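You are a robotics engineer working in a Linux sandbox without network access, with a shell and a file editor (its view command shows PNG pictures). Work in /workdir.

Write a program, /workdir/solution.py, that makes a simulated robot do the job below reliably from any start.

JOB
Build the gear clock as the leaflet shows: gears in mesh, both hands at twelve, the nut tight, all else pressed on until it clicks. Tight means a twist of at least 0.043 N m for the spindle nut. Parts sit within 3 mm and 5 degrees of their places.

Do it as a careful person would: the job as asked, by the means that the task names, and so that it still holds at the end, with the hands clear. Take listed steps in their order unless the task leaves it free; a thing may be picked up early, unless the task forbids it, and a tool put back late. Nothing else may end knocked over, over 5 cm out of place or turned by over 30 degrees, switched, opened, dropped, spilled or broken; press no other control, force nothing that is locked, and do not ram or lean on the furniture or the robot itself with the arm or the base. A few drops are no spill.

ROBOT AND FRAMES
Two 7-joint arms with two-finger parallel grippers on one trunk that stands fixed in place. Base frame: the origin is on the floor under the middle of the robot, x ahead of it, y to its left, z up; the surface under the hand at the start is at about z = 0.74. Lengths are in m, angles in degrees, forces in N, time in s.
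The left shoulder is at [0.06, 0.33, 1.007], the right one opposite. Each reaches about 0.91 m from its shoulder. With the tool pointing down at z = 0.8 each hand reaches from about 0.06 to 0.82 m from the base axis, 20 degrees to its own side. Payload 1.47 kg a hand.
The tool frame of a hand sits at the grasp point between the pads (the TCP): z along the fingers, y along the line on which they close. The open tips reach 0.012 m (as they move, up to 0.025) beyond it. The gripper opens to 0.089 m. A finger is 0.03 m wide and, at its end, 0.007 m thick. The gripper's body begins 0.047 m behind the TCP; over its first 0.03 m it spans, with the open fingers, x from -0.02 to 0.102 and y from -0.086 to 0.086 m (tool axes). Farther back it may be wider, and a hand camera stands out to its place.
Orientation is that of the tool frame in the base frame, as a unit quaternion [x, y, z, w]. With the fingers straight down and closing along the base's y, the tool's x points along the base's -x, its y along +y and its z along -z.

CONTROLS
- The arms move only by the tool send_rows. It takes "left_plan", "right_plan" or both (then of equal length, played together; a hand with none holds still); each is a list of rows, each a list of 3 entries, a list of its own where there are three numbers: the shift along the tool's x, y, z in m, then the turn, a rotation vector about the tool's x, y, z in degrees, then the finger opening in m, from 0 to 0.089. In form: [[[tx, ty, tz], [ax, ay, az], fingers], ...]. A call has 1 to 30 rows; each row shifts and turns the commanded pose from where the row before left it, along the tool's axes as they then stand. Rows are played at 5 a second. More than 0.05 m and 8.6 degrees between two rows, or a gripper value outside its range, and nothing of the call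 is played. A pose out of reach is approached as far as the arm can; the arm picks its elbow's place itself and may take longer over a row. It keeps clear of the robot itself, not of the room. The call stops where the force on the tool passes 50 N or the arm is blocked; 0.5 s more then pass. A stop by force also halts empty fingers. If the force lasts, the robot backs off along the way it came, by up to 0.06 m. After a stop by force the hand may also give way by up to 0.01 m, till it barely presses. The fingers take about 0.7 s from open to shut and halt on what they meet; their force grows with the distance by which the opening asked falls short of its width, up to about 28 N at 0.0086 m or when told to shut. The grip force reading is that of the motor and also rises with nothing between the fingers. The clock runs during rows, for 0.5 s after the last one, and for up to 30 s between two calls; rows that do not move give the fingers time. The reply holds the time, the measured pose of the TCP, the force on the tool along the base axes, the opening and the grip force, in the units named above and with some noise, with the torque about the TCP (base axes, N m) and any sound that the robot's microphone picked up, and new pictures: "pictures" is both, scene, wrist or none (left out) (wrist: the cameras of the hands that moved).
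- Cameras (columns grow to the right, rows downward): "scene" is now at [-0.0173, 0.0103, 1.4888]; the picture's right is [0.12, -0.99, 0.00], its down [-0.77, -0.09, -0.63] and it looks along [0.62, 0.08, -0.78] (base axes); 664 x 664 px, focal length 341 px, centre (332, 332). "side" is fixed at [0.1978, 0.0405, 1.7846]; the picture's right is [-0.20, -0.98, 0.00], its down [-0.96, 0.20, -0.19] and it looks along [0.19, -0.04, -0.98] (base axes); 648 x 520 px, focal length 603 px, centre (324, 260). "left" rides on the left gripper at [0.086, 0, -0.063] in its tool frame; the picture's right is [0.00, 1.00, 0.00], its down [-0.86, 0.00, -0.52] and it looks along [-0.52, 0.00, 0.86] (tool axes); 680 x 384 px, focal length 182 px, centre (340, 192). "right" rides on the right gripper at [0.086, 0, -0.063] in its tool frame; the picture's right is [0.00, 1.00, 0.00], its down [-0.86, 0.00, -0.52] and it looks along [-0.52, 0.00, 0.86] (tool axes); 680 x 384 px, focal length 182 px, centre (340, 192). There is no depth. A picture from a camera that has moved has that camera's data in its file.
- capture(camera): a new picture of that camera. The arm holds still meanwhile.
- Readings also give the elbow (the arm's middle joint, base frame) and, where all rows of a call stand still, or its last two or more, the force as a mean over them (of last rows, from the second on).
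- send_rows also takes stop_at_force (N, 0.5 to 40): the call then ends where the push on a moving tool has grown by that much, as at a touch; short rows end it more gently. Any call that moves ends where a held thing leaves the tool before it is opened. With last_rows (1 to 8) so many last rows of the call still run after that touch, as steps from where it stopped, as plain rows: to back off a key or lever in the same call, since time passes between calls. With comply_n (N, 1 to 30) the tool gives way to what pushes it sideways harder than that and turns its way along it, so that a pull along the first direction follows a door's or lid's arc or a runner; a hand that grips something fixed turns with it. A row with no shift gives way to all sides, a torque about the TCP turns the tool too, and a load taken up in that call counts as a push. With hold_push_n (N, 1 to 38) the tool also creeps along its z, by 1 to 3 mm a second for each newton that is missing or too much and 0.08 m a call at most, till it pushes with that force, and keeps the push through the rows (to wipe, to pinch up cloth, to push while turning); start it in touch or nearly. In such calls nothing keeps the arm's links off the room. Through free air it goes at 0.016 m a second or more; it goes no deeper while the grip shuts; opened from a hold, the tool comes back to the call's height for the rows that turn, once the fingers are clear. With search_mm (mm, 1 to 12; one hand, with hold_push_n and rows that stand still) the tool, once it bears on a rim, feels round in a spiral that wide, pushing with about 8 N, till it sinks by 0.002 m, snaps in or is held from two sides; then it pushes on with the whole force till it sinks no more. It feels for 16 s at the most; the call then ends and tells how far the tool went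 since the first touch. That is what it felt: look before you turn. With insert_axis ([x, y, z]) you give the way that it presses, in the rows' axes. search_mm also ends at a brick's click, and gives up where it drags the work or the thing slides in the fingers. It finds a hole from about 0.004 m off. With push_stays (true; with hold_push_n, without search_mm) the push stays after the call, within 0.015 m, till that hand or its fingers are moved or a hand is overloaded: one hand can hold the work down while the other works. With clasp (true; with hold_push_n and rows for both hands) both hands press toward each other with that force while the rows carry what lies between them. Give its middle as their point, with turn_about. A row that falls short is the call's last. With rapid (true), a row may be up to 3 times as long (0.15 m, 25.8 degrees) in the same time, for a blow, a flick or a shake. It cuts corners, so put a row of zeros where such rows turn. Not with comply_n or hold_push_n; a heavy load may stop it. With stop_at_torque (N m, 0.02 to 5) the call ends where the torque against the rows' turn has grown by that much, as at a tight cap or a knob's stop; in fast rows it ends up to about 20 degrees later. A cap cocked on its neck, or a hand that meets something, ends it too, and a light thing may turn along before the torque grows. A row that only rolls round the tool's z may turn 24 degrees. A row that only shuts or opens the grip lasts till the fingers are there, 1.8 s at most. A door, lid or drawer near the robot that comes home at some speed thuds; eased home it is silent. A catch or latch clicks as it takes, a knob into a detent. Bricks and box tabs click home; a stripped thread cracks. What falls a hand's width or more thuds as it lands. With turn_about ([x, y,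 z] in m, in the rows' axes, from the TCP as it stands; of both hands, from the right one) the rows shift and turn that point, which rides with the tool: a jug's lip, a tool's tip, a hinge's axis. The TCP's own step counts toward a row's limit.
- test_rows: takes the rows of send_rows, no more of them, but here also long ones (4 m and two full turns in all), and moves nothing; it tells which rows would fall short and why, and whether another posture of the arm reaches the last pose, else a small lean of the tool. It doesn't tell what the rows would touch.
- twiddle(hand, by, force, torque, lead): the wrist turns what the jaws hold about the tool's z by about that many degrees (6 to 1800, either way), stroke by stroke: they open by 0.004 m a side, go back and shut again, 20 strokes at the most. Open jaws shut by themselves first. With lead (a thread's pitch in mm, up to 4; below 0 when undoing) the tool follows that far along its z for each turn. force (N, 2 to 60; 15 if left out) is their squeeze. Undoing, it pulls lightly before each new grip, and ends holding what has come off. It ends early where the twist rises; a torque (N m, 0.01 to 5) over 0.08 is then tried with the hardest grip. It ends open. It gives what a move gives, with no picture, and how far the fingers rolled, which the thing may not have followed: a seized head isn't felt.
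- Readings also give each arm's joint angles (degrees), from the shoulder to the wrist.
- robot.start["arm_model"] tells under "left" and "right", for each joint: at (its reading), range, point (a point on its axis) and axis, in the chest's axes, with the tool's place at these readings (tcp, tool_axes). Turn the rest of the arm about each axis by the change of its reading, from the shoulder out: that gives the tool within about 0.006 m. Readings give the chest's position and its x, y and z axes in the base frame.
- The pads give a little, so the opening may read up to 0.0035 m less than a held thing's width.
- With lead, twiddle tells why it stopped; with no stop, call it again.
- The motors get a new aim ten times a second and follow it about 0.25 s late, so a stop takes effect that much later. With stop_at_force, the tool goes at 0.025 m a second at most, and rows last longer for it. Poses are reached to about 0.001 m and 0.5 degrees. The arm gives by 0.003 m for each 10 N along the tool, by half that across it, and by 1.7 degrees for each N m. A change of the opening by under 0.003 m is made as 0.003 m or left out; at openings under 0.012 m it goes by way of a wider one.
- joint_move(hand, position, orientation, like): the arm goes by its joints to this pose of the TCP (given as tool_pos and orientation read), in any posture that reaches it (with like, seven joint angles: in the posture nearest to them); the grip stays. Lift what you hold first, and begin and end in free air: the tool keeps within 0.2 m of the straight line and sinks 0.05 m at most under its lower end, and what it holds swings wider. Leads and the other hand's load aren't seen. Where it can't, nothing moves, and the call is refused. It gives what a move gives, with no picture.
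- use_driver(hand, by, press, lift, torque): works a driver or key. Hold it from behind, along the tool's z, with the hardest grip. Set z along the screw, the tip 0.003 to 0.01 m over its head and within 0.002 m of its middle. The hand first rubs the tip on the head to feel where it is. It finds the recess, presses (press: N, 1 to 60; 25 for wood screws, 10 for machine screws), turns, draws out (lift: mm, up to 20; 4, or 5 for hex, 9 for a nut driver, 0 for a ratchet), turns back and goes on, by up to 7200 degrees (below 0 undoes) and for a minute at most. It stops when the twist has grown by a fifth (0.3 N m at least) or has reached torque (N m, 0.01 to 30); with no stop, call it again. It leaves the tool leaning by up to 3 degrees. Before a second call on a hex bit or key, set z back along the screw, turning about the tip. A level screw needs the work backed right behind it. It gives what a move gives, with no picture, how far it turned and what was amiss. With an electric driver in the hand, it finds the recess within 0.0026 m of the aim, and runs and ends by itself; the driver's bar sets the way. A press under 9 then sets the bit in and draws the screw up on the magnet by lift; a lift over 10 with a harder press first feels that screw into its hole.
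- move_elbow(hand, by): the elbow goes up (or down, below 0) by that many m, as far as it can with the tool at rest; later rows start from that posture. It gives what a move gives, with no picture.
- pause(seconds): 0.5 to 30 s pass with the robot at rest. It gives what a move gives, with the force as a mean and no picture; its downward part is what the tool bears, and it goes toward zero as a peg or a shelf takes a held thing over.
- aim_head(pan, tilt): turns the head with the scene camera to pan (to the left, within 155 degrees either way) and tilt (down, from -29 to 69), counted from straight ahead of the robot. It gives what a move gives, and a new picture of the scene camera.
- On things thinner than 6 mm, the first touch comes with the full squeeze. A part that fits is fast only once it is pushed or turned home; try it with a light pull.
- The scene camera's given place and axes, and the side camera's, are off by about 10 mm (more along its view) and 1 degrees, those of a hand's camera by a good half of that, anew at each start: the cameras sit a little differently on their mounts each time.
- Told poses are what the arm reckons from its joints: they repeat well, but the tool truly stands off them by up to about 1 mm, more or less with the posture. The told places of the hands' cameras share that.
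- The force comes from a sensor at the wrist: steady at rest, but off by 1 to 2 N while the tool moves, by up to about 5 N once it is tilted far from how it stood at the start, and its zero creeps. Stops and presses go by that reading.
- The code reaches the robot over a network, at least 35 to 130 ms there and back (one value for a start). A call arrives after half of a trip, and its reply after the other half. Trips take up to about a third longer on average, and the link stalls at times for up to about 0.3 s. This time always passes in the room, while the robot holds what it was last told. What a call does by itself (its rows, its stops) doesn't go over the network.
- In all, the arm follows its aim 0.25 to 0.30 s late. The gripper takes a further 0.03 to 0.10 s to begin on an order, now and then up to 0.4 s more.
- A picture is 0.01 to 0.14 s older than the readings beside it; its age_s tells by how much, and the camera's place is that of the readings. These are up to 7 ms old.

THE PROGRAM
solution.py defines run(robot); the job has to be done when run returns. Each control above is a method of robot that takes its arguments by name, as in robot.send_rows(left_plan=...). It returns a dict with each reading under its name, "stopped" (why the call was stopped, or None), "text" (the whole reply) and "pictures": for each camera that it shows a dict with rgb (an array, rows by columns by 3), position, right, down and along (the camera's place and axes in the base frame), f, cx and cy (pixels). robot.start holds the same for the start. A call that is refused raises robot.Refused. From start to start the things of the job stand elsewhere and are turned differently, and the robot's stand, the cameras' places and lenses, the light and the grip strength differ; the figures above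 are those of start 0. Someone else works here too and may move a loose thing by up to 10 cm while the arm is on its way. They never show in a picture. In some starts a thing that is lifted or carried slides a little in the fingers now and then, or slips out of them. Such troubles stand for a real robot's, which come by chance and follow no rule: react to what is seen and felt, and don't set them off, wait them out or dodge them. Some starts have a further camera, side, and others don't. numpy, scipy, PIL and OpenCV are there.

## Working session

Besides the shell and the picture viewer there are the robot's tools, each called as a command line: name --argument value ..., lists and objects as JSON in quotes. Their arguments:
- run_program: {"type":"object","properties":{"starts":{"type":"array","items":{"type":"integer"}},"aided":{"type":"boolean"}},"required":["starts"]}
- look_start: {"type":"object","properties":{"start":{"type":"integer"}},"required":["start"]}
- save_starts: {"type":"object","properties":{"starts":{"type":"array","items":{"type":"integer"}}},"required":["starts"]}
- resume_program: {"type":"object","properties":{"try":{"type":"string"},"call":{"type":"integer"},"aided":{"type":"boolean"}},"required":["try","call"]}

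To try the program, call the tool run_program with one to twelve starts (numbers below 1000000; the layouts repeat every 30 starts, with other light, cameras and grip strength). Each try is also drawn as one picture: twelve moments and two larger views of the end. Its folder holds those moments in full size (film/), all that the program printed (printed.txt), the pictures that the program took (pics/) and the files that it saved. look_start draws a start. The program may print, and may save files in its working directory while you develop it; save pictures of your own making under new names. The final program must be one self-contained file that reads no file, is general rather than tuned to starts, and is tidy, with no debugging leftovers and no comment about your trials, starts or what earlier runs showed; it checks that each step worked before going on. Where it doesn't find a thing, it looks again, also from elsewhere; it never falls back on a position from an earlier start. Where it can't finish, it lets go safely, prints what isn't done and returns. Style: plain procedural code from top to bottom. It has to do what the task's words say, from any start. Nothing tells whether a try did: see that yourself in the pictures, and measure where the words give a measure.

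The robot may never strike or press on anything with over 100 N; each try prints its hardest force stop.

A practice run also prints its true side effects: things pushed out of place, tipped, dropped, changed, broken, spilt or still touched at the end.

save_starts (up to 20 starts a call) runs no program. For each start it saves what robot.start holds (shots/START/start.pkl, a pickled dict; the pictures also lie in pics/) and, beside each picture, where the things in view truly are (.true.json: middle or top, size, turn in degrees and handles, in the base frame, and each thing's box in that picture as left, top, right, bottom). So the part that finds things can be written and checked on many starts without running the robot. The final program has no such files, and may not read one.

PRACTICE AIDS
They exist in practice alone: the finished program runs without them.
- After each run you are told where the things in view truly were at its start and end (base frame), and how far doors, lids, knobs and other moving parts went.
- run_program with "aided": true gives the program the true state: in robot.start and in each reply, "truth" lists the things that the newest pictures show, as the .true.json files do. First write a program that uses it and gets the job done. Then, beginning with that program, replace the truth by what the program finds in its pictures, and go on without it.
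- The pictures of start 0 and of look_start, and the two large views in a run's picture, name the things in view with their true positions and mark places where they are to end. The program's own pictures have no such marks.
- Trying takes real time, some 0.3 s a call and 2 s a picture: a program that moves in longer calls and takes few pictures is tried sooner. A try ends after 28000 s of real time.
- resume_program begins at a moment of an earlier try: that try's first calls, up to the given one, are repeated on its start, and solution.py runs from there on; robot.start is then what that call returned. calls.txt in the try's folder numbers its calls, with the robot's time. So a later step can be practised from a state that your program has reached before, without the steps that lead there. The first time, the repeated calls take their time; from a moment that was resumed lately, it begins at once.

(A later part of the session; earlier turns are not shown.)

```bash
cd /workdir; mkdir -p dev; cat > dev/mont.py <<'E'
import pickle, numpy as np, cv2, json, glob
for grp in range(0,30,6):
    ims=[]
    for i in range(grp,grp+6):
        s=pickle.load(open(f'shots/{i}/start.pkl','rb'))
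        im=s['pictures']['scene']['rgb'][:,:,::-1].copy()
        cv2.putText(im,str(i),(10,30),0,1,(0,0,255),2)
        ims.append(cv2.resize(im,(664,664)))
    cv2.imwrite(f'dev/m{grp}.png',np.vstack([np.hstack(ims[:3]),np.hstack(ims[3:])]))
for i in range(30):
    s=pickle.load(open(f'shots/{i}/start.pkl','rb'))
    th={}
    names=[]
    for f in glob.glob(f'shots/{i}/pics/*.true.json'):
        for t in json.load(open(f))['things']:
            th[(t['name'],tuple(t['centre']))]=t
    print(i,list(s['pictures']),s['left_tool_pos'],s['right_tool_pos'],s['head pan, tilt'],[ (round(p['f']),p['rgb'].shape[:2]) for p in s['pictures'].values()])
    for k,t in th.items():
        if 'cap' in k[0] or 'pearl' in k[0]: continue
        print('    ',t['name'],t['centre'],t['size'],t['yaw'])
E
python3 dev/mont.py
```

```text
0 ['scene', 'right', 'left', 'side'] [0.4836, 0.256, 0.9867] [0.4521, -0.1011, 1.0438] [6.9, 51.2] [(341, (664, 664)), (182, (384, 680)), (182, (384, 680)), (603, (520, 648))]
     clock plaque [0.419, 0.086, 0.764] [0.25, 0.17, 0.049] 174.0
     brass gear [0.368, 0.277, 0.752] [0.053, 0.053, 0.013] 22.0
     silver gear [0.366, 0.357, 0.752] [0.038, 0.038, 0.013] -13.0
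     copper gear [0.448, 0.359, 0.752] [0.047, 0.046, 0.013] 8.0
     black gear [0.45, 0.277, 0.752] [0.035, 0.034, 0.013] -20.0
     cream rose stud [0.413, -0.196, 0.756] [0.029, 0.029, 0.021] -97.0
     pink rose stud [0.4, -0.311, 0.756] [0.029, 0.029, 0.021] -97.0
     brown rose stud [0.42, -0.138, 0.756] [0.029, 0.029, 0.021] -97.0
1 ['scene', 'right', 'left', 'side'] [0.4403, 0.1418, 1.008] [0.4367, -0.1533, 1.0366] [1.5, 55.3] [(330, (664, 664)), (182, (384, 680)), (182, (384, 680)), (710, (520, 648))]
     clock plaque [0.477, -0.018, 0.764] [0.25, 0.17, 0.049] 17.0
     brass gear [0.418, 0.227, 0.752] [0.053, 0.053, 0.013] 22.0
     silver gear [0.416, 0.307, 0.752] [0.038, 0.038, 0.013] -13.0
     copper gear [0.498, 0.309, 0.752] [0.047, 0.046, 0.013] 8.0
     black gear [0.5, 0.227, 0.752] [0.035, 0.034, 0.013] -20.0
     cream rose stud [0.456, -0.249, 0.756] [0.029, 0.029, 0.021] -90.0
     pink rose stud [0.456, -0.365, 0.756] [0.029, 0.029, 0.021] -90.0
     brown rose stud [0.456, -0.191, 0.756] [0.029, 0.029, 0.021] -90.0
2 ['scene', 'right', 'left', 'side'] [0.4378, 0.1504, 1.0083] [0.4403, -0.143, 0.9983] [-0.6, 46.8] [(284, (664, 664)), (182, (384, 680)), (182, (384, 680)), (554, (520, 648))]
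     clock plaque [0.483, 0.008, 0.764] [0.25, 0.17, 0.049] -100.0
     brass gear [0.418, 0.227, 0.752] [0.053, 0.053, 0.013] 22.0
     silver gear [0.416, 0.307, 0.752] [0.038, 0.038, 0.013] -13.0
     copper gear [0.498, 0.309, 0.752] [0.047, 0.046, 0.013] 8.0
     black gear [0.5, 0.227, 0.752] [0.035, 0.034, 0.013] -20.0
     cream rose stud [0.456, -0.249, 0.756] [0.029, 0.029, 0.021] -90.0
     pink rose stud [0.456, -0.365, 0.756] [0.029, 0.029, 0.021] -90.0
     brown rose stud [0.456, -0.191, 0.756] [0.029, 0.029, 0.021] -90.0
3 ['scene', 'right', 'left', 'side'] [0.4198, 0.1955, 1.0549] [0.3614, -0.15, 1.0915] [-2.2, 60.7] [(259, (664, 664)), (182, (384, 680)), (182, (384, 680)), (623, (520, 648))]
     clock plaque [0.382, 0.001, 0.764] [0.25, 0.17, 0.049] -158.0
     brass gear [0.307, 0.233, 0.752] [0.053, 0.053, 0.013] 19.0
     silver gear [0.31, 0.313, 0.752] [0.038, 0.038, 0.013] -16.0
     copper gear [0.392, 0.311, 0.752] [0.047, 0.046, 0.013] 5.0
     black gear [0.389, 0.229, 0.752] [0.035, 0.034, 0.013] -23.0
     cream rose stud [0.356, -0.249, 0.756] [0.029, 0.029, 0.021] -90.0
     pink rose stud [0.356, -0.365, 0.756] [0.029, 0.029, 0.021] -90.0
     brown rose stud [0.356, -0.191, 0.756] [0.029, 0.029, 0.021] -90.0
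4 ['scene', 'right', 'left', 'side'] [0.3818, 0.088, 1.0612] [0.4555, -0.277, 1.0227] [2.2, 52.6] [(281, (664, 664)), (182, (384, 680)), (182, (384, 680)), (636, (520, 648))]
     clock plaque [0.592, -0.076, 0.764] [0.25, 0.17, 0.049] 170.0
     brass gear [0.511, 0.179, 0.752] [0.053, 0.053, 0.013] 22.0
     silver gear [0.509, 0.259, 0.752] [0.038, 0.038, 0.013] -13.0
     copper gear [0.591, 0.261, 0.752] [0.047, 0.046, 0.013] 8.0
     black gear [0.593, 0.179, 0.752] [0.035, 0.034, 0.013] -20.0
     cream rose stud [0.556, -0.299, 0.756] [0.029, 0.029, 0.021] -90.0
     pink rose stud [0.556, -0.415, 0.756] [0.029, 0.029, 0.021] -90.0
     brown rose stud [0.556, -0.241, 0.756] [0.029, 0.029, 0.021] -90.0
5 ['scene', 'right', 'left', 'side'] [0.3989, 0.2362, 1.0694] [0.3885, -0.0515, 1.0714] [11.6, 67.8] [(309, (664, 664)), (182, (384, 680)), (182, (384, 680)), (670, (520, 648))]
     clock plaque [0.421, 0.105, 0.764] [0.25, 0.17, 0.049] -86.0
     brass gear [0.368, 0.327, 0.752] [0.053, 0.053, 0.013] 22.0
     silver gear [0.366, 0.407, 0.752] [0.038, 0.038, 0.013] -13.0
     copper gear [0.448, 0.409, 0.752] [0.047, 0.046, 0.013] 8.0
     black gear [0.45, 0.327, 0.752] [0.035, 0.034, 0.013] -20.0
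     cream rose stud [0.406, -0.149, 0.756] [0.029, 0.029, 0.021] -90.0
     pink rose stud [0.406, -0.265, 0.756] [0.029, 0.029, 0.021] -90.0
     brown rose stud [0.406, -0.091, 0.756] [0.029, 0.029, 0.021] -90.0
6 ['scene', 'right', 'left', 'side'] [0.4409, 0.1407, 1.0265] [0.5975, -0.2135, 0.985] [-0.2, 54.7] [(286, (664, 664)), (182, (384, 680)), (182, (384, 680)), (660, (520, 648))]
     clock plaque [0.49, 0.005, 0.764] [0.25, 0.17, 0.049] -81.0
     brass gear [0.418, 0.227, 0.752] [0.053, 0.053, 0.013] 22.0
     silver gear [0.416, 0.307, 0.752] [0.038, 0.038, 0.013] -13.0
     copper gear [0.498, 0.309, 0.752] [0.047, 0.046, 0.013] 8.0
     black gear [0.5, 0.227, 0.752] [0.035, 0.034, 0.013] -20.0
     cream rose stud [0.456, -0.249, 0.756] [0.029, 0.029, 0.021] -90.0
     pink rose stud [0.456, -0.365, 0.756] [0.029, 0.029, 0.021] -90.0
     brown rose stud [0.456, -0.191, 0.756] [0.029, 0.029, 0.021] -90.0
7 ['scene', 'right', 'left', 'side'] [0.4532, 0.329, 0.9875] [0.4519, -0.1013, 1.0152] [10.7, 52.8] [(283, (664, 664)), (182, (384, 680)), (182, (384, 680)), (714, (520, 648))]
     clock plaque [0.551, 0.118, 0.764] [0.25, 0.17, 0.049] -92.0
     brass gear [0.468, 0.327, 0.752] [0.053, 0.053, 0.013] 22.0
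     silver gear [0.466, 0.407, 0.752] [0.038, 0.038, 0.013] -13.0
     copper gear [0.548, 0.409, 0.752] [0.047, 0.046, 0.013] 8.0
     black gear [0.55, 0.327, 0.752] [0.035, 0.034, 0.013] -20.0
     cream rose stud [0.506, -0.149, 0.756] [0.029, 0.029, 0.021] -90.0
     pink rose stud [0.506, -0.265, 0.756] [0.029, 0.029, 0.021] -90.0
     brown rose stud [0.506, -0.091, 0.756] [0.029, 0.029, 0.021] -90.0
8 ['scene', 'right', 'left', 'side'] [0.4096, 0.2158, 1.0606] [0.5651, -0.225, 0.9889] [0.4, 46.1] [(287, (664, 664)), (182, (384, 680)), (182, (384, 680)), (674, (520, 648))]
     clock plaque [0.553, 0.064, 0.764] [0.25, 0.17, 0.049] -88.0
     brass gear [0.413, 0.279, 0.752] [0.053, 0.053, 0.013] 20.0
     silver gear [0.415, 0.358, 0.752] [0.038, 0.038, 0.013] -15.0
     copper gear [0.496, 0.357, 0.752] [0.047, 0.046, 0.013] 6.0
     black gear [0.495, 0.275, 0.752] [0.035, 0.034, 0.013] -22.0
     cream rose stud [0.456, -0.199, 0.756] [0.029, 0.029, 0.021] -90.0
     pink rose stud [0.456, -0.315, 0.756] [0.029, 0.029, 0.021] -90.0
     brown rose stud [0.456, -0.141, 0.756] [0.029, 0.029, 0.021] -90.0
9 ['scene', 'right', 'left', 'side'] [0.3673, 0.1356, 1.089] [0.5445, -0.307, 1.0004] [-2.2, 63.1] [(328, (664, 664)), (182, (384, 680)), (182, (384, 680)), (686, (520, 648))]
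     clock plaque [0.469, -0.045, 0.764] [0.25, 0.17, 0.049] 157.0
     brass gear [0.426, 0.187, 0.752] [0.053, 0.053, 0.013] 16.0
     silver gear [0.432, 0.267, 0.752] [0.038, 0.038, 0.013] -19.0
     copper gear [0.513, 0.261, 0.752] [0.047, 0.046, 0.013] 2.0
     black gear [0.507, 0.179, 0.752] [0.035, 0.034, 0.013] -26.0
     cream rose stud [0.455, -0.294, 0.756] [0.029, 0.029, 0.021] -88.0
     pink rose stud [0.458, -0.41, 0.756] [0.029, 0.029, 0.021] -88.0
     brown rose stud [0.453, -0.236, 0.756] [0.029, 0.029, 0.021] -88.0
10 ['scene', 'right', 'left', 'side'] [0.5825, 0.3011, 0.9876] [0.3848, -0.0717, 1.0613] [9.1, 53.6] [(315, (664, 664)), (182, (384, 680)), (182, (384, 680)), (714, (520, 648))]
     clock plaque [0.539, 0.08, 0.764] [0.25, 0.17, 0.049] 4.0
     brass gear [0.468, 0.327, 0.752] [0.053, 0.053, 0.013] 22.0
     silver gear [0.466, 0.407, 0.752] [0.038, 0.038, 0.013] -13.0
     copper gear [0.548, 0.409, 0.752] [0.047, 0.046, 0.013] 8.0
     black gear [0.55, 0.327, 0.752] [0.035, 0.034, 0.013] -20.0
     cream rose stud [0.506, -0.149, 0.756] [0.029, 0.029, 0.021] -90.0
     pink rose stud [0.506, -0.265, 0.756] [0.029, 0.029, 0.021] -90.0
     brown rose stud [0.506, -0.091, 0.756] [0.029, 0.029, 0.021] -90.0
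11 ['scene', 'right', 'left', 'side'] [0.493, 0.2052, 0.9848] [0.5488, -0.2074, 0.9913] [4.8, 52.9] [(338, (664, 664)), (182, (384, 680)), (182, (384, 680)), (714, (520, 648))]
     clock plaque [0.59, 0.063, 0.764] [0.25, 0.17, 0.049] 163.0
     brass gear [0.503, 0.268, 0.752] [0.053, 0.053, 0.013] 30.0
     silver gear [0.49, 0.347, 0.752] [0.038, 0.038, 0.013] -5.0
     copper gear [0.571, 0.36, 0.752] [0.047, 0.046, 0.013] 16.0
     black gear [0.584, 0.28, 0.752] [0.035, 0.034, 0.013] -12.0
     cream rose stud [0.537, -0.21, 0.756] [0.029, 0.029, 0.021] -76.0
     pink rose stud [0.564, -0.323, 0.756] [0.029, 0.029, 0.021] -76.0
     brown rose stud [0.523, -0.153, 0.756] [0.029, 0.029, 0.021] -76.0
12 ['scene', 'right', 'left', 'side'] [0.3774, 0.2677, 1.0914] [0.4525, -0.0981, 1.0046] [6.8, 60.4] [(251, (664, 664)), (182, (384, 680)), (182, (384, 680)), (714, (520, 648))]
     clock plaque [0.391, 0.073, 0.764] [0.25, 0.17, 0.049] -86.0
     brass gear [0.318, 0.277, 0.752] [0.053, 0.053, 0.013] 22.0
     silver gear [0.316, 0.357, 0.752] [0.038, 0.038, 0.013] -13.0
     copper gear [0.398, 0.359, 0.752] [0.047, 0.046, 0.013] 8.0
     black gear [0.4, 0.277, 0.752] [0.035, 0.034, 0.013] -20.0
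     cream rose stud [0.351, -0.199, 0.756] [0.029, 0.029, 0.021] -85.0
     pink rose stud [0.36, -0.315, 0.756] [0.029, 0.029, 0.021] -85.0
     brown rose stud [0.346, -0.141, 0.756] [0.029, 0.029, 0.021] -85.0
13 ['scene', 'right', 'left', 'side'] [0.4313, 0.1677, 1.0761] [0.4178, -0.1991, 1.0297] [-5.0, 50.5] [(274, (664, 664)), (182, (384, 680)), (182, (384, 680)), (634, (520, 648))]
     clock plaque [0.601, -0.024, 0.764] [0.25, 0.17, 0.049] -88.0
     brass gear [0.518, 0.177, 0.752] [0.053, 0.053, 0.013] 22.0
     silver gear [0.516, 0.257, 0.752] [0.038, 0.038, 0.013] -13.0
     copper gear [0.598, 0.259, 0.752] [0.047, 0.046, 0.013] 8.0
     black gear [0.6, 0.177, 0.752] [0.035, 0.034, 0.013] -20.0
     cream rose stud [0.569, -0.296, 0.756] [0.029, 0.029, 0.021] -99.0
     pink rose stud [0.55, -0.411, 0.756] [0.029, 0.029, 0.021] -99.0
     brown rose stud [0.579, -0.239, 0.756] [0.029, 0.029, 0.021] -99.0
14 ['scene', 'right', 'left', 'side'] [0.4515, 0.1022, 1.0069] [0.3675, -0.2808, 1.0896] [-5.5, 55.5] [(248, (664, 664)), (182, (384, 680)), (182, (384, 680)), (685, (520, 648))]
     clock plaque [0.489, -0.069, 0.764] [0.25, 0.17, 0.049] 15.0
     brass gear [0.418, 0.127, 0.752] [0.053, 0.053, 0.013] 22.0
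     silver gear [0.416, 0.207, 0.752] [0.038, 0.038, 0.013] -13.0
     copper gear [0.498, 0.209, 0.752] [0.047, 0.046, 0.013] 8.0
     black gear [0.5, 0.127, 0.752] [0.035, 0.034, 0.013] -20.0
     cream rose stud [0.457, -0.344, 0.756] [0.029, 0.029, 0.021] -96.0
     pink rose stud [0.446, -0.46, 0.756] [0.029, 0.029, 0.021] -96.0
     brown rose stud [0.463, -0.287, 0.756] [0.029, 0.029, 0.021] -96.0
15 ['scene', 'right', 'left', 'side'] [0.4312, 0.1683, 1.0192] [0.4381, -0.292, 0.9947] [-0.3, 62.1] [(295, (664, 664)), (182, (384, 680)), (182, (384, 680)), (709, (520, 648))]
     clock plaque [0.492, -0.035, 0.764] [0.25, 0.17, 0.049] -91.0
     brass gear [0.363, 0.176, 0.752] [0.053, 0.053, 0.013] 19.0
     silver gear [0.365, 0.256, 0.752] [0.038, 0.038, 0.013] -16.0
     copper gear [0.447, 0.254, 0.752] [0.047, 0.046, 0.013] 5.0
     black gear [0.445, 0.172, 0.752] [0.035, 0.034, 0.013] -23.0
     cream rose stud [0.405, -0.297, 0.756] [0.029, 0.029, 0.021] -94.0
     pink rose stud [0.397, -0.413, 0.756] [0.029, 0.029, 0.021] -94.0
     brown rose stud [0.409, -0.239, 0.756] [0.029, 0.029, 0.021] -94.0
16 ['scene', 'right', 'left', 'side'] [0.5088, 0.1008, 1.0318] [0.4759, -0.3665, 1.0616] [-6.2, 58.8] [(295, (664, 664)), (182, (384, 680)), (182, (384, 680)), (684, (520, 648))]
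     clock plaque [0.571, -0.087, 0.764] [0.25, 0.17, 0.049] -90.0
     brass gear [0.464, 0.128, 0.752] [0.053, 0.053, 0.013] 23.0
     silver gear [0.461, 0.208, 0.752] [0.038, 0.038, 0.013] -12.0
     copper gear [0.543, 0.211, 0.752] [0.047, 0.046, 0.013] 9.0
     black gear [0.546, 0.129, 0.752] [0.035, 0.034, 0.013] -19.0
     cream rose stud [0.506, -0.35, 0.756] [0.029, 0.029, 0.021] -95.0
     pink rose stud [0.495, -0.466, 0.756] [0.029, 0.029, 0.021] -95.0
     brown rose stud [0.511, -0.292, 0.756] [0.029, 0.029, 0.021] -95.0
17 ['scene', 'right', 'left', 'side'] [0.4515, 0.1014, 0.9872] [0.4694, -0.2781, 1.0099] [0.6, 50.9] [(305, (664, 664)), (182, (384, 680)), (182, (384, 680)), (656, (520, 648))]
     clock plaque [0.527, -0.027, 0.764] [0.25, 0.17, 0.049] -89.0
     brass gear [0.468, 0.177, 0.752] [0.053, 0.053, 0.013] 22.0
     silver gear [0.466, 0.257, 0.752] [0.038, 0.038, 0.013] -13.0
     copper gear [0.548, 0.259, 0.752] [0.047, 0.046, 0.013] 8.0
     black gear [0.55, 0.177, 0.752] [0.035, 0.034, 0.013] -20.0
     cream rose stud [0.506, -0.299, 0.756] [0.029, 0.029, 0.021] -90.0
     pink rose stud [0.506, -0.415, 0.756] [0.029, 0.029, 0.021] -90.0
     brown rose stud [0.506, -0.241, 0.756] [0.029, 0.029, 0.021] -90.0
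18 ['scene', 'right', 'left', 'side'] [0.3619, 0.149, 1.0842] [0.4202, -0.1938, 1.0466] [1.4, 49.9] [(308, (664, 664)), (182, (384, 680)), (182, (384, 680)), (667, (520, 648))]
     clock plaque [0.579, -0.022, 0.764] [0.25, 0.17, 0.049] -169.0
     brass gear [0.516, 0.219, 0.752] [0.053, 0.053, 0.013] 24.0
     silver gear [0.512, 0.299, 0.752] [0.038, 0.038, 0.013] -11.0
     copper gear [0.593, 0.304, 0.752] [0.047, 0.046, 0.013] 10.0
     black gear [0.598, 0.222, 0.752] [0.035, 0.034, 0.013] -18.0
     cream rose stud [0.556, -0.249, 0.756] [0.029, 0.029, 0.021] -90.0
     pink rose stud [0.556, -0.365, 0.756] [0.029, 0.029, 0.021] -90.0
     brown rose stud [0.556, -0.191, 0.756] [0.029, 0.029, 0.021] -90.0
19 ['scene', 'right', 'left', 'side'] [0.4224, 0.189, 1.022] [0.4199, -0.1952, 1.0268] [3.3, 68.1] [(282, (664, 664)), (182, (384, 680)), (182, (384, 680)), (714, (520, 648))]
     clock plaque [0.48, -0.001, 0.764] [0.25, 0.17, 0.049] -90.0
     brass gear [0.368, 0.227, 0.752] [0.053, 0.053, 0.013] 22.0
     silver gear [0.366, 0.307, 0.752] [0.038, 0.038, 0.013] -13.0
     copper gear [0.448, 0.309, 0.752] [0.047, 0.046, 0.013] 8.0
     black gear [0.45, 0.227, 0.752] [0.035, 0.034, 0.013] -20.0
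     cream rose stud [0.406, -0.249, 0.756] [0.029, 0.029, 0.021] -90.0
     pink rose stud [0.406, -0.365, 0.756] [0.029, 0.029, 0.021] -90.0
     brown rose stud [0.406, -0.191, 0.756] [0.029, 0.029, 0.021] -90.0
20 ['scene', 'right', 'left', 'side'] [0.4837, 0.0796, 1.0315] [0.3776, -0.2672, 1.0922] [-6.0, 60.6] [(345, (664, 664)), (182, (384, 680)), (182, (384, 680)), (671, (520, 648))]
     clock plaque [0.542, -0.084, 0.764] [0.25, 0.17, 0.049] -162.0
     brass gear [0.455, 0.133, 0.752] [0.053, 0.053, 0.013] 19.0
     silver gear [0.457, 0.213, 0.752] [0.038, 0.038, 0.013] -16.0
     copper gear [0.539, 0.211, 0.752] [0.047, 0.046, 0.013] 5.0
     black gear [0.537, 0.129, 0.752] [0.035, 0.034, 0.013] -23.0
     cream rose stud [0.506, -0.349, 0.756] [0.029, 0.029, 0.021] -90.0
     pink rose stud [0.506, -0.465, 0.756] [0.029, 0.029, 0.021] -90.0
     brown rose stud [0.506, -0.291, 0.756] [0.029, 0.029, 0.021] -90.0
21 ['scene', 'right', 'left', 'side'] [0.4294, 0.1725, 1.0552] [0.3726, -0.121, 1.0851] [1.1, 55.1] [(269, (664, 664)), (182, (384, 680)), (182, (384, 680)), (677, (520, 648))]
     clock plaque [0.535, 0.021, 0.764] [0.25, 0.17, 0.049] 164.0
     brass gear [0.444, 0.237, 0.752] [0.053, 0.053, 0.013] 14.0
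     silver gear [0.453, 0.317, 0.752] [0.038, 0.038, 0.013] -21.0
     copper gear [0.535, 0.308, 0.752] [0.047, 0.046, 0.013] 0.0
     black gear [0.526, 0.227, 0.752] [0.035, 0.034, 0.013] -28.0
     cream rose stud [0.506, -0.249, 0.756] [0.029, 0.029, 0.021] -90.0
     pink rose stud [0.506, -0.365, 0.756] [0.029, 0.029, 0.021] -90.0
     brown rose stud [0.506, -0.191, 0.756] [0.029, 0.029, 0.021] -90.0
22 ['scene', 'right', 'left', 'side'] [0.4019, 0.2301, 1.0627] [0.4469, -0.1195, 0.9909] [7.6, 46.0] [(260, (664, 664)), (182, (384, 680)), (182, (384, 680)), (612, (520, 648))]
     clock plaque [0.536, 0.068, 0.764] [0.25, 0.17, 0.049] -166.0
     brass gear [0.454, 0.29, 0.752] [0.053, 0.053, 0.013] 15.0
     silver gear [0.462, 0.369, 0.752] [0.038, 0.038, 0.013] -20.0
     copper gear [0.544, 0.361, 0.752] [0.047, 0.046, 0.013] 1.0
     black gear [0.536, 0.28, 0.752] [0.035, 0.034, 0.013] -27.0
     cream rose stud [0.506, -0.199, 0.756] [0.029, 0.029, 0.021] -90.0
     pink rose stud [0.506, -0.315, 0.756] [0.029, 0.029, 0.021] -90.0
     brown rose stud [0.506, -0.141, 0.756] [0.029, 0.029, 0.021] -90.0
23 ['scene', 'right', 'left', 'side'] [0.4527, 0.0956, 1.0143] [0.5567, -0.3586, 0.9975] [-6.7, 54.2] [(277, (664, 664)), (182, (384, 680)), (182, (384, 680)), (679, (520, 648))]
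     clock plaque [0.488, -0.096, 0.764] [0.25, 0.17, 0.049] -82.0
     brass gear [0.369, 0.122, 0.752] [0.053, 0.053, 0.013] 25.0
     silver gear [0.363, 0.202, 0.752] [0.038, 0.038, 0.013] -10.0
     copper gear [0.444, 0.208, 0.752] [0.047, 0.046, 0.013] 11.0
     black gear [0.451, 0.127, 0.752] [0.035, 0.034, 0.013] -17.0
     cream rose stud [0.404, -0.351, 0.756] [0.029, 0.029, 0.021] -88.0
     pink rose stud [0.407, -0.467, 0.756] [0.029, 0.029, 0.021] -88.0
     brown rose stud [0.402, -0.293, 0.756] [0.029, 0.029, 0.021] -88.0
24 ['scene', 'right', 'left', 'side'] [0.474, 0.3382, 0.9861] [0.446, -0.1256, 1.0304] [6.9, 50.8] [(261, (664, 664)), (182, (384, 680)), (182, (384, 680)), (636, (520, 648))]
     clock plaque [0.617, 0.102, 0.764] [0.25, 0.17, 0.049] -90.0
     brass gear [0.507, 0.321, 0.752] [0.053, 0.053, 0.013] 27.0
     silver gear [0.498, 0.4, 0.752] [0.038, 0.038, 0.013] -8.0
     copper gear [0.579, 0.409, 0.752] [0.047, 0.046, 0.013] 13.0
     black gear [0.589, 0.328, 0.752] [0.035, 0.034, 0.013] -15.0
     cream rose stud [0.557, -0.146, 0.756] [0.029, 0.029, 0.021] -94.0
     pink rose stud [0.549, -0.262, 0.756] [0.029, 0.029, 0.021] -94.0
     brown rose stud [0.561, -0.088, 0.756] [0.029, 0.029, 0.021] -94.0
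25 ['scene', 'right', 'left', 'side'] [0.4608, 0.0414, 1.0201] [0.4512, -0.2818, 1.0331] [-7.3, 55.2] [(336, (664, 664)), (182, (384, 680)), (182, (384, 680)), (693, (520, 648))]
     clock plaque [0.489, -0.09, 0.764] [0.25, 0.17, 0.049] -85.0
     brass gear [0.418, 0.127, 0.752] [0.053, 0.053, 0.013] 22.0
     silver gear [0.416, 0.207, 0.752] [0.038, 0.038, 0.013] -13.0
     copper gear [0.498, 0.209, 0.752] [0.047, 0.046, 0.013] 8.0
     black gear [0.5, 0.127, 0.752] [0.035, 0.034, 0.013] -20.0
     cream rose stud [0.456, -0.349, 0.756] [0.029, 0.029, 0.021] -90.0
     pink rose stud [0.456, -0.465, 0.756] [0.029, 0.029, 0.021] -90.0
     brown rose stud [0.456, -0.291, 0.756] [0.029, 0.029, 0.021] -90.0
26 ['scene', 'right', 'left', 'side'] [0.4125, 0.2083, 1.02] [0.3699, -0.1285, 1.0744] [6.7, 54.7] [(293, (664, 664)), (182, (384, 680)), (182, (384, 680)), (673, (520, 648))]
     clock plaque [0.565, 0.072, 0.764] [0.25, 0.17, 0.049] -86.0
     brass gear [0.468, 0.277, 0.752] [0.053, 0.053, 0.013] 22.0
     silver gear [0.466, 0.357, 0.752] [0.038, 0.038, 0.013] -13.0
     copper gear [0.548, 0.359, 0.752] [0.047, 0.046, 0.013] 8.0
     black gear [0.55, 0.277, 0.752] [0.035, 0.034, 0.013] -20.0
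     cream rose stud [0.506, -0.199, 0.756] [0.029, 0.029, 0.021] -90.0
     pink rose stud [0.506, -0.315, 0.756] [0.029, 0.029, 0.021] -90.0
     brown rose stud [0.506, -0.141, 0.756] [0.029, 0.029, 0.021] -90.0
27 ['scene', 'right', 'left', 'side'] [0.4464, 0.1226, 0.9863] [0.4731, -0.3199, 1.0452] [0.0, 45.7] [(258, (664, 664)), (182, (384, 680)), (182, (384, 680)), (681, (520, 648))]
     clock plaque [0.485, -0.035, 0.764] [0.25, 0.17, 0.049] -99.0
     brass gear [0.418, 0.177, 0.752] [0.053, 0.053, 0.013] 22.0
     silver gear [0.416, 0.257, 0.752] [0.038, 0.038, 0.013] -13.0
     copper gear [0.498, 0.259, 0.752] [0.047, 0.046, 0.013] 8.0
     black gear [0.5, 0.177, 0.752] [0.035, 0.034, 0.013] -20.0
     cream rose stud [0.456, -0.299, 0.756] [0.029, 0.029, 0.021] -90.0
     pink rose stud [0.456, -0.415, 0.756] [0.029, 0.029, 0.021] -90.0
     brown rose stud [0.456, -0.241, 0.756] [0.029, 0.029, 0.021] -90.0
28 ['scene', 'right', 'left', 'side'] [0.4894, 0.2133, 0.9854] [0.4346, -0.158, 1.0129] [9.8, 58.9] [(267, (664, 664)), (182, (384, 680)), (182, (384, 680)), (579, (520, 648))]
     clock plaque [0.428, 0.037, 0.764] [0.25, 0.17, 0.049] -165.0
     brass gear [0.369, 0.274, 0.752] [0.053, 0.053, 0.013] 26.0
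     silver gear [0.361, 0.354, 0.752] [0.038, 0.038, 0.013] -9.0
     copper gear [0.443, 0.362, 0.752] [0.047, 0.046, 0.013] 12.0
     black gear [0.451, 0.281, 0.752] [0.035, 0.034, 0.013] -16.0
     cream rose stud [0.406, -0.199, 0.756] [0.029, 0.029, 0.021] -90.0
     pink rose stud [0.406, -0.315, 0.756] [0.029, 0.029, 0.021] -90.0
     brown rose stud [0.406, -0.141, 0.756] [0.029, 0.029, 0.021] -90.0
29 ['scene', 'right', 'left', 'side'] [0.3672, 0.1369, 1.082] [0.4098, -0.2156, 1.0276] [-2.2, 53.4] [(316, (664, 664)), (182, (384, 680)), (182, (384, 680)), (619, (520, 648))]
     clock plaque [0.546, -0.037, 0.764] [0.25, 0.17, 0.049] -94.0
     brass gear [0.46, 0.184, 0.752] [0.053, 0.053, 0.013] 16.0
     silver gear [0.466, 0.264, 0.752] [0.038, 0.038, 0.013] -19.0
     copper gear [0.547, 0.258, 0.752] [0.047, 0.046, 0.013] 2.0
     black gear [0.541, 0.176, 0.752] [0.035, 0.034, 0.013] -26.0
     cream rose stud [0.511, -0.296, 0.756] [0.029, 0.029, 0.021] -94.0
     pink rose stud [0.502, -0.411, 0.756] [0.029, 0.029, 0.021] -94.0
     brown rose stud [0.515, -0.238, 0.756] [0.029, 0.029, 0.021] -94.0
```

View /workdir/dev/m0.png

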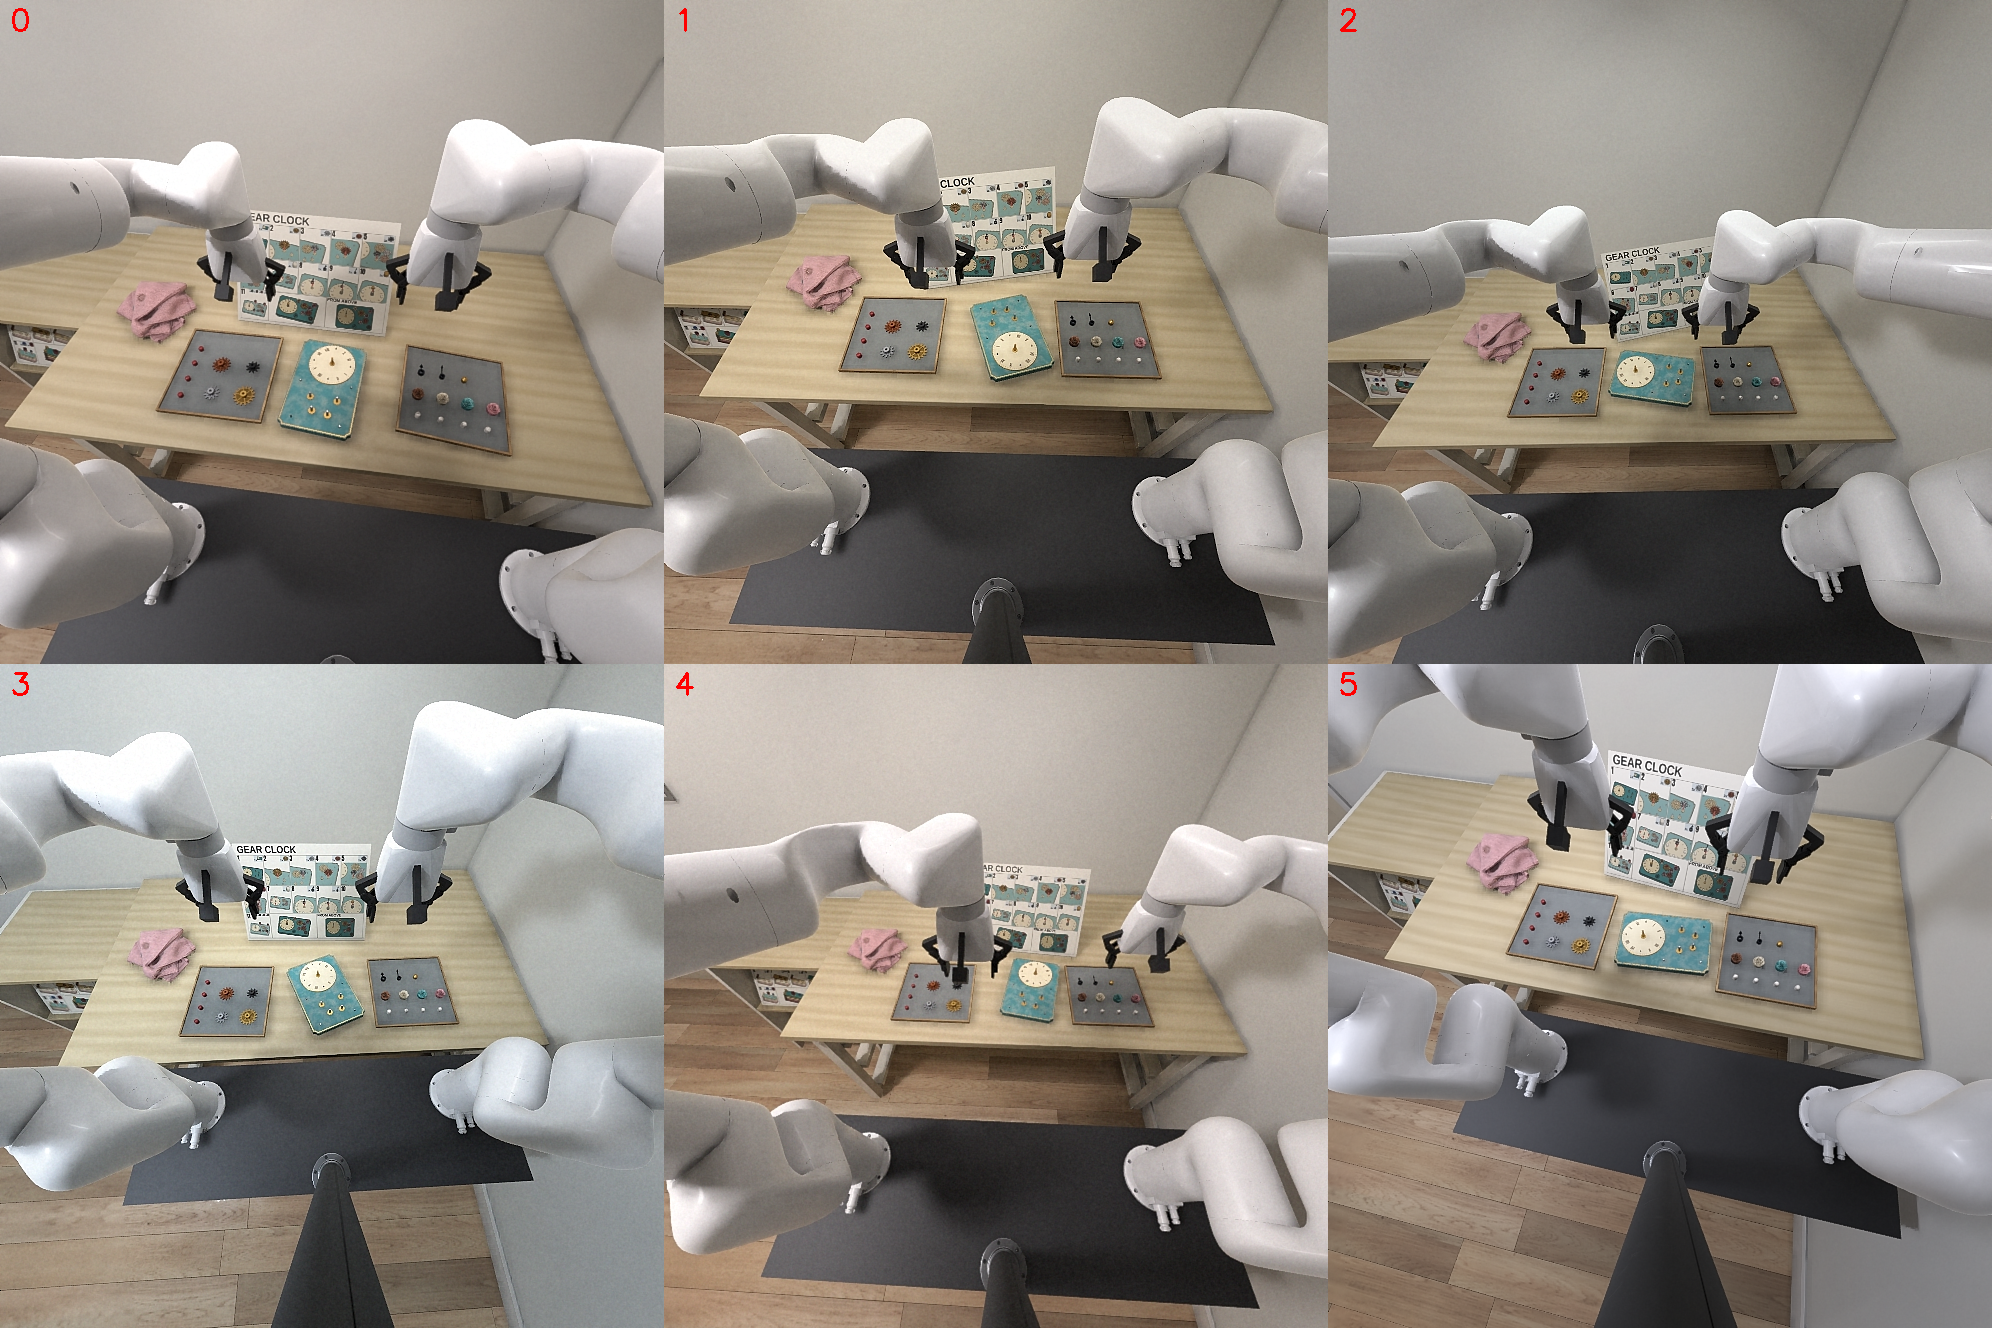

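View /workdir/dev/m6.png

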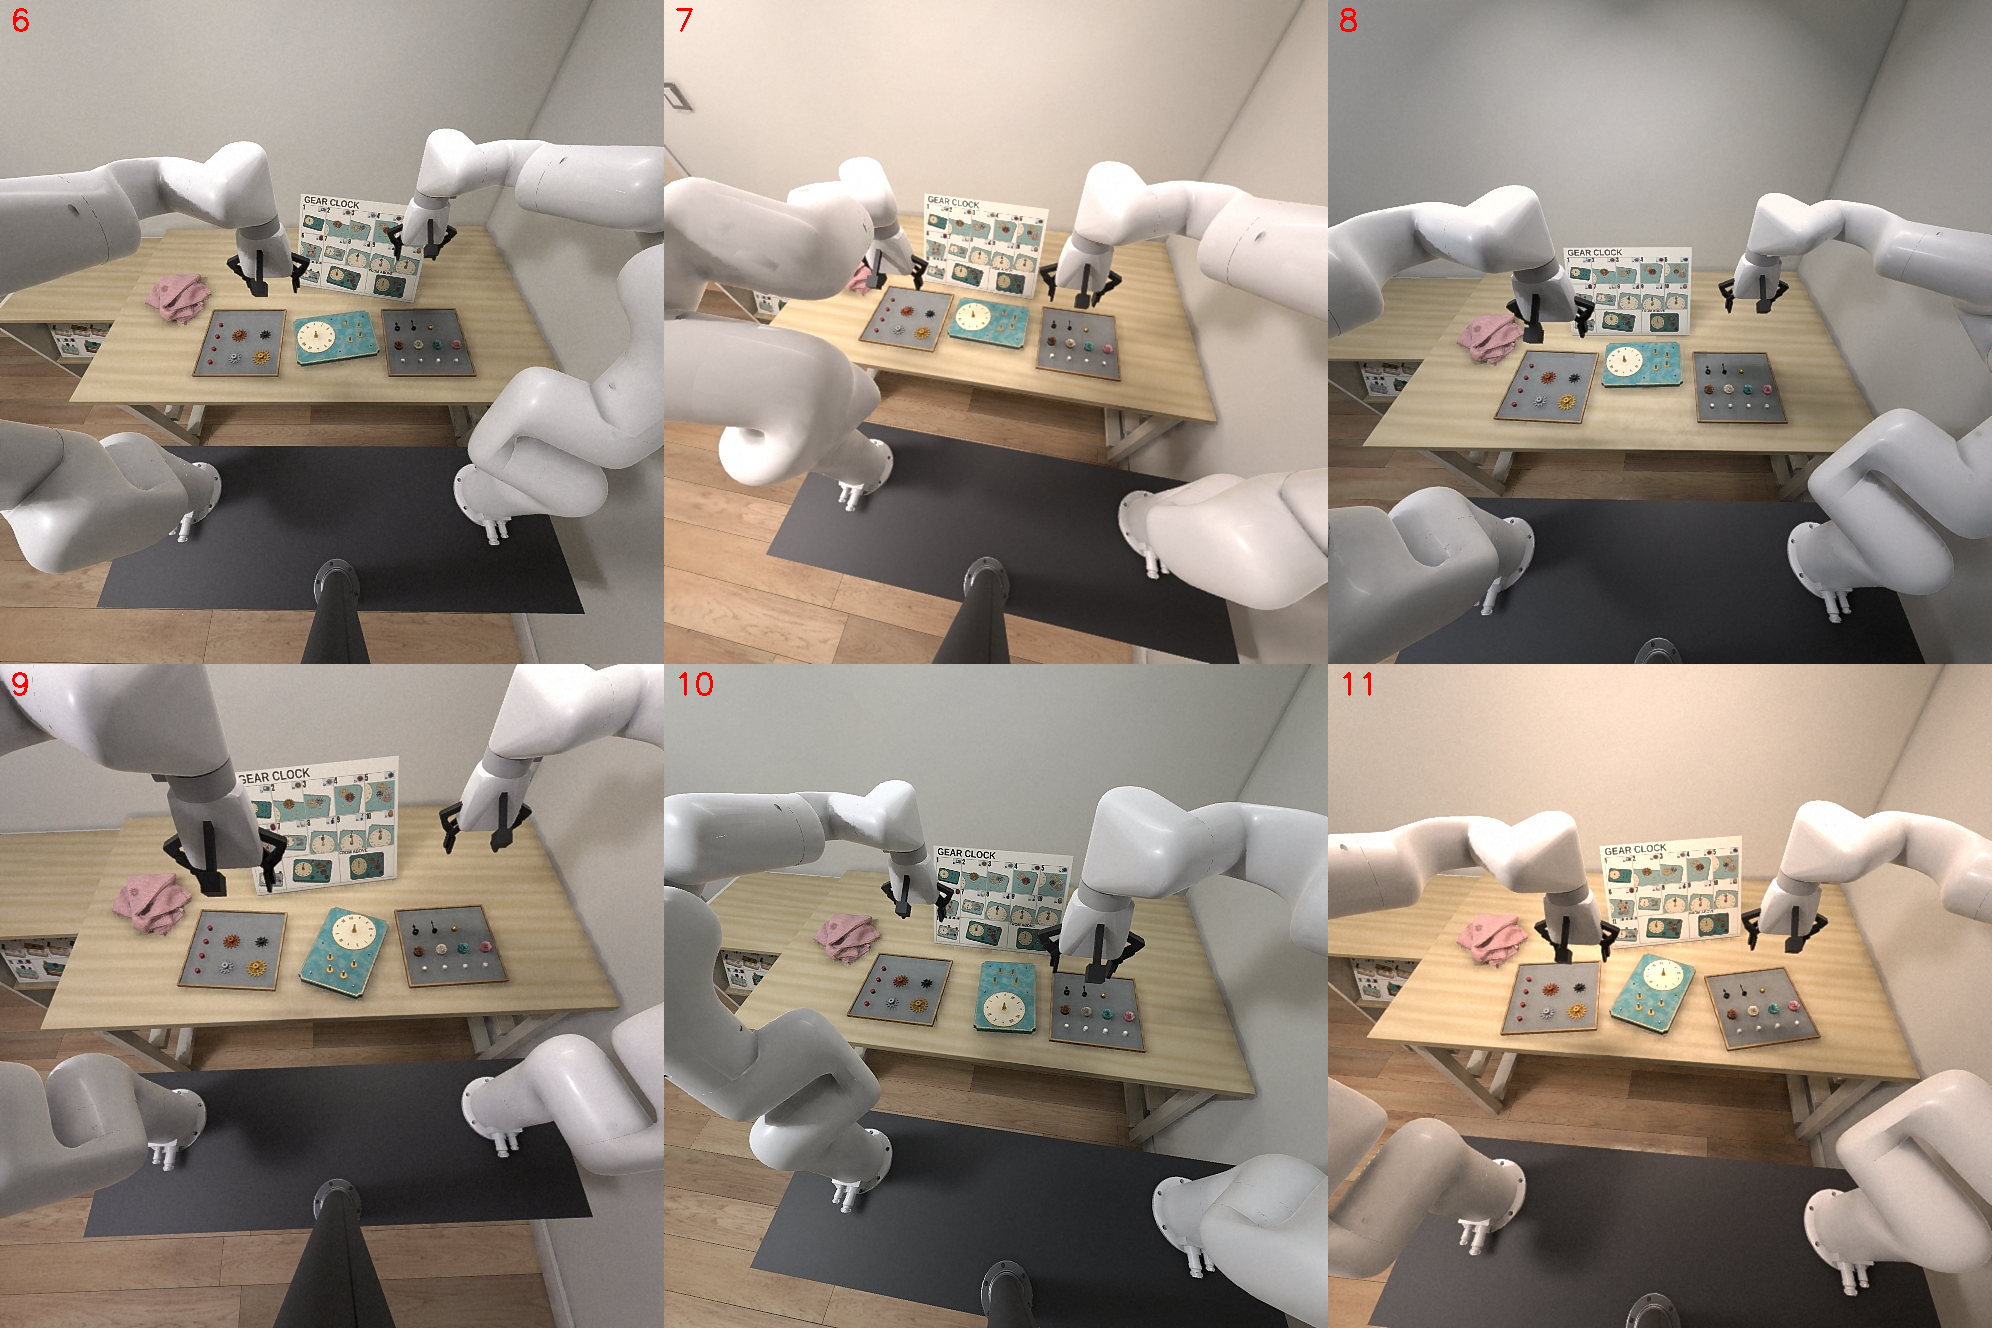

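```bash
cd /workdir; cat > dev/tri.py <<'E'
import pickle, numpy as np, cv2
def ray(p,u,v):
    d=p['along']+p['right']*(u-p['cx'])/p['f']+p['down']*(v-p['cy'])/p['f']
    return d/np.linalg.norm(d)
def tri(obs):
    A=np.zeros((3,3));b=np.zeros(3)
    for p,u,v in obs:
        d=ray(p,u,v);M=np.eye(3)-np.outer(d,d);A+=M;b+=M@p['position']
    return np.linalg.solve(A,b)
s=pickle.load(open('shots/0/start.pkl','rb'))['pictures']
print('top right',tri([(s['scene'],403,223),(s['right'],368,365)]))
print('bot right',tri([(s['scene'],385,336),(s['right'],358,196),(s['left'],192,199),(s['side'],326,164)]))
print('bot left',tri([(s['scene'],238,320),(s['right'],535,195),(s['left'],397,202)]))
print('top left',tri([(s['right'],632,365),(s['side'],15,37)]))
E
python3 dev/tri.py
python3 -c "
import pickle,cv2,numpy as np
ims=[]
for i in [1,7,10,11,12,19]:
    s=pickle.load(open(f'/workdir/shots/{i}/start.pkl','rb'))['pictures']
    ims.append(s['side']['rgb'][:,:,::-1])
cv2.imwrite('/workdir/dev/s.png',np.vstack([np.hstack(ims[:3]),np.hstack(ims[3:])]))
"
```

```text
top right [ 0.70206179 -0.06666246  1.01897075]
bot right [ 0.59377042 -0.05374947  0.73246611]
bot left [0.60122119 0.3677972  0.73877936]
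top left [0.75816235 0.37353175 1.00122624]
```

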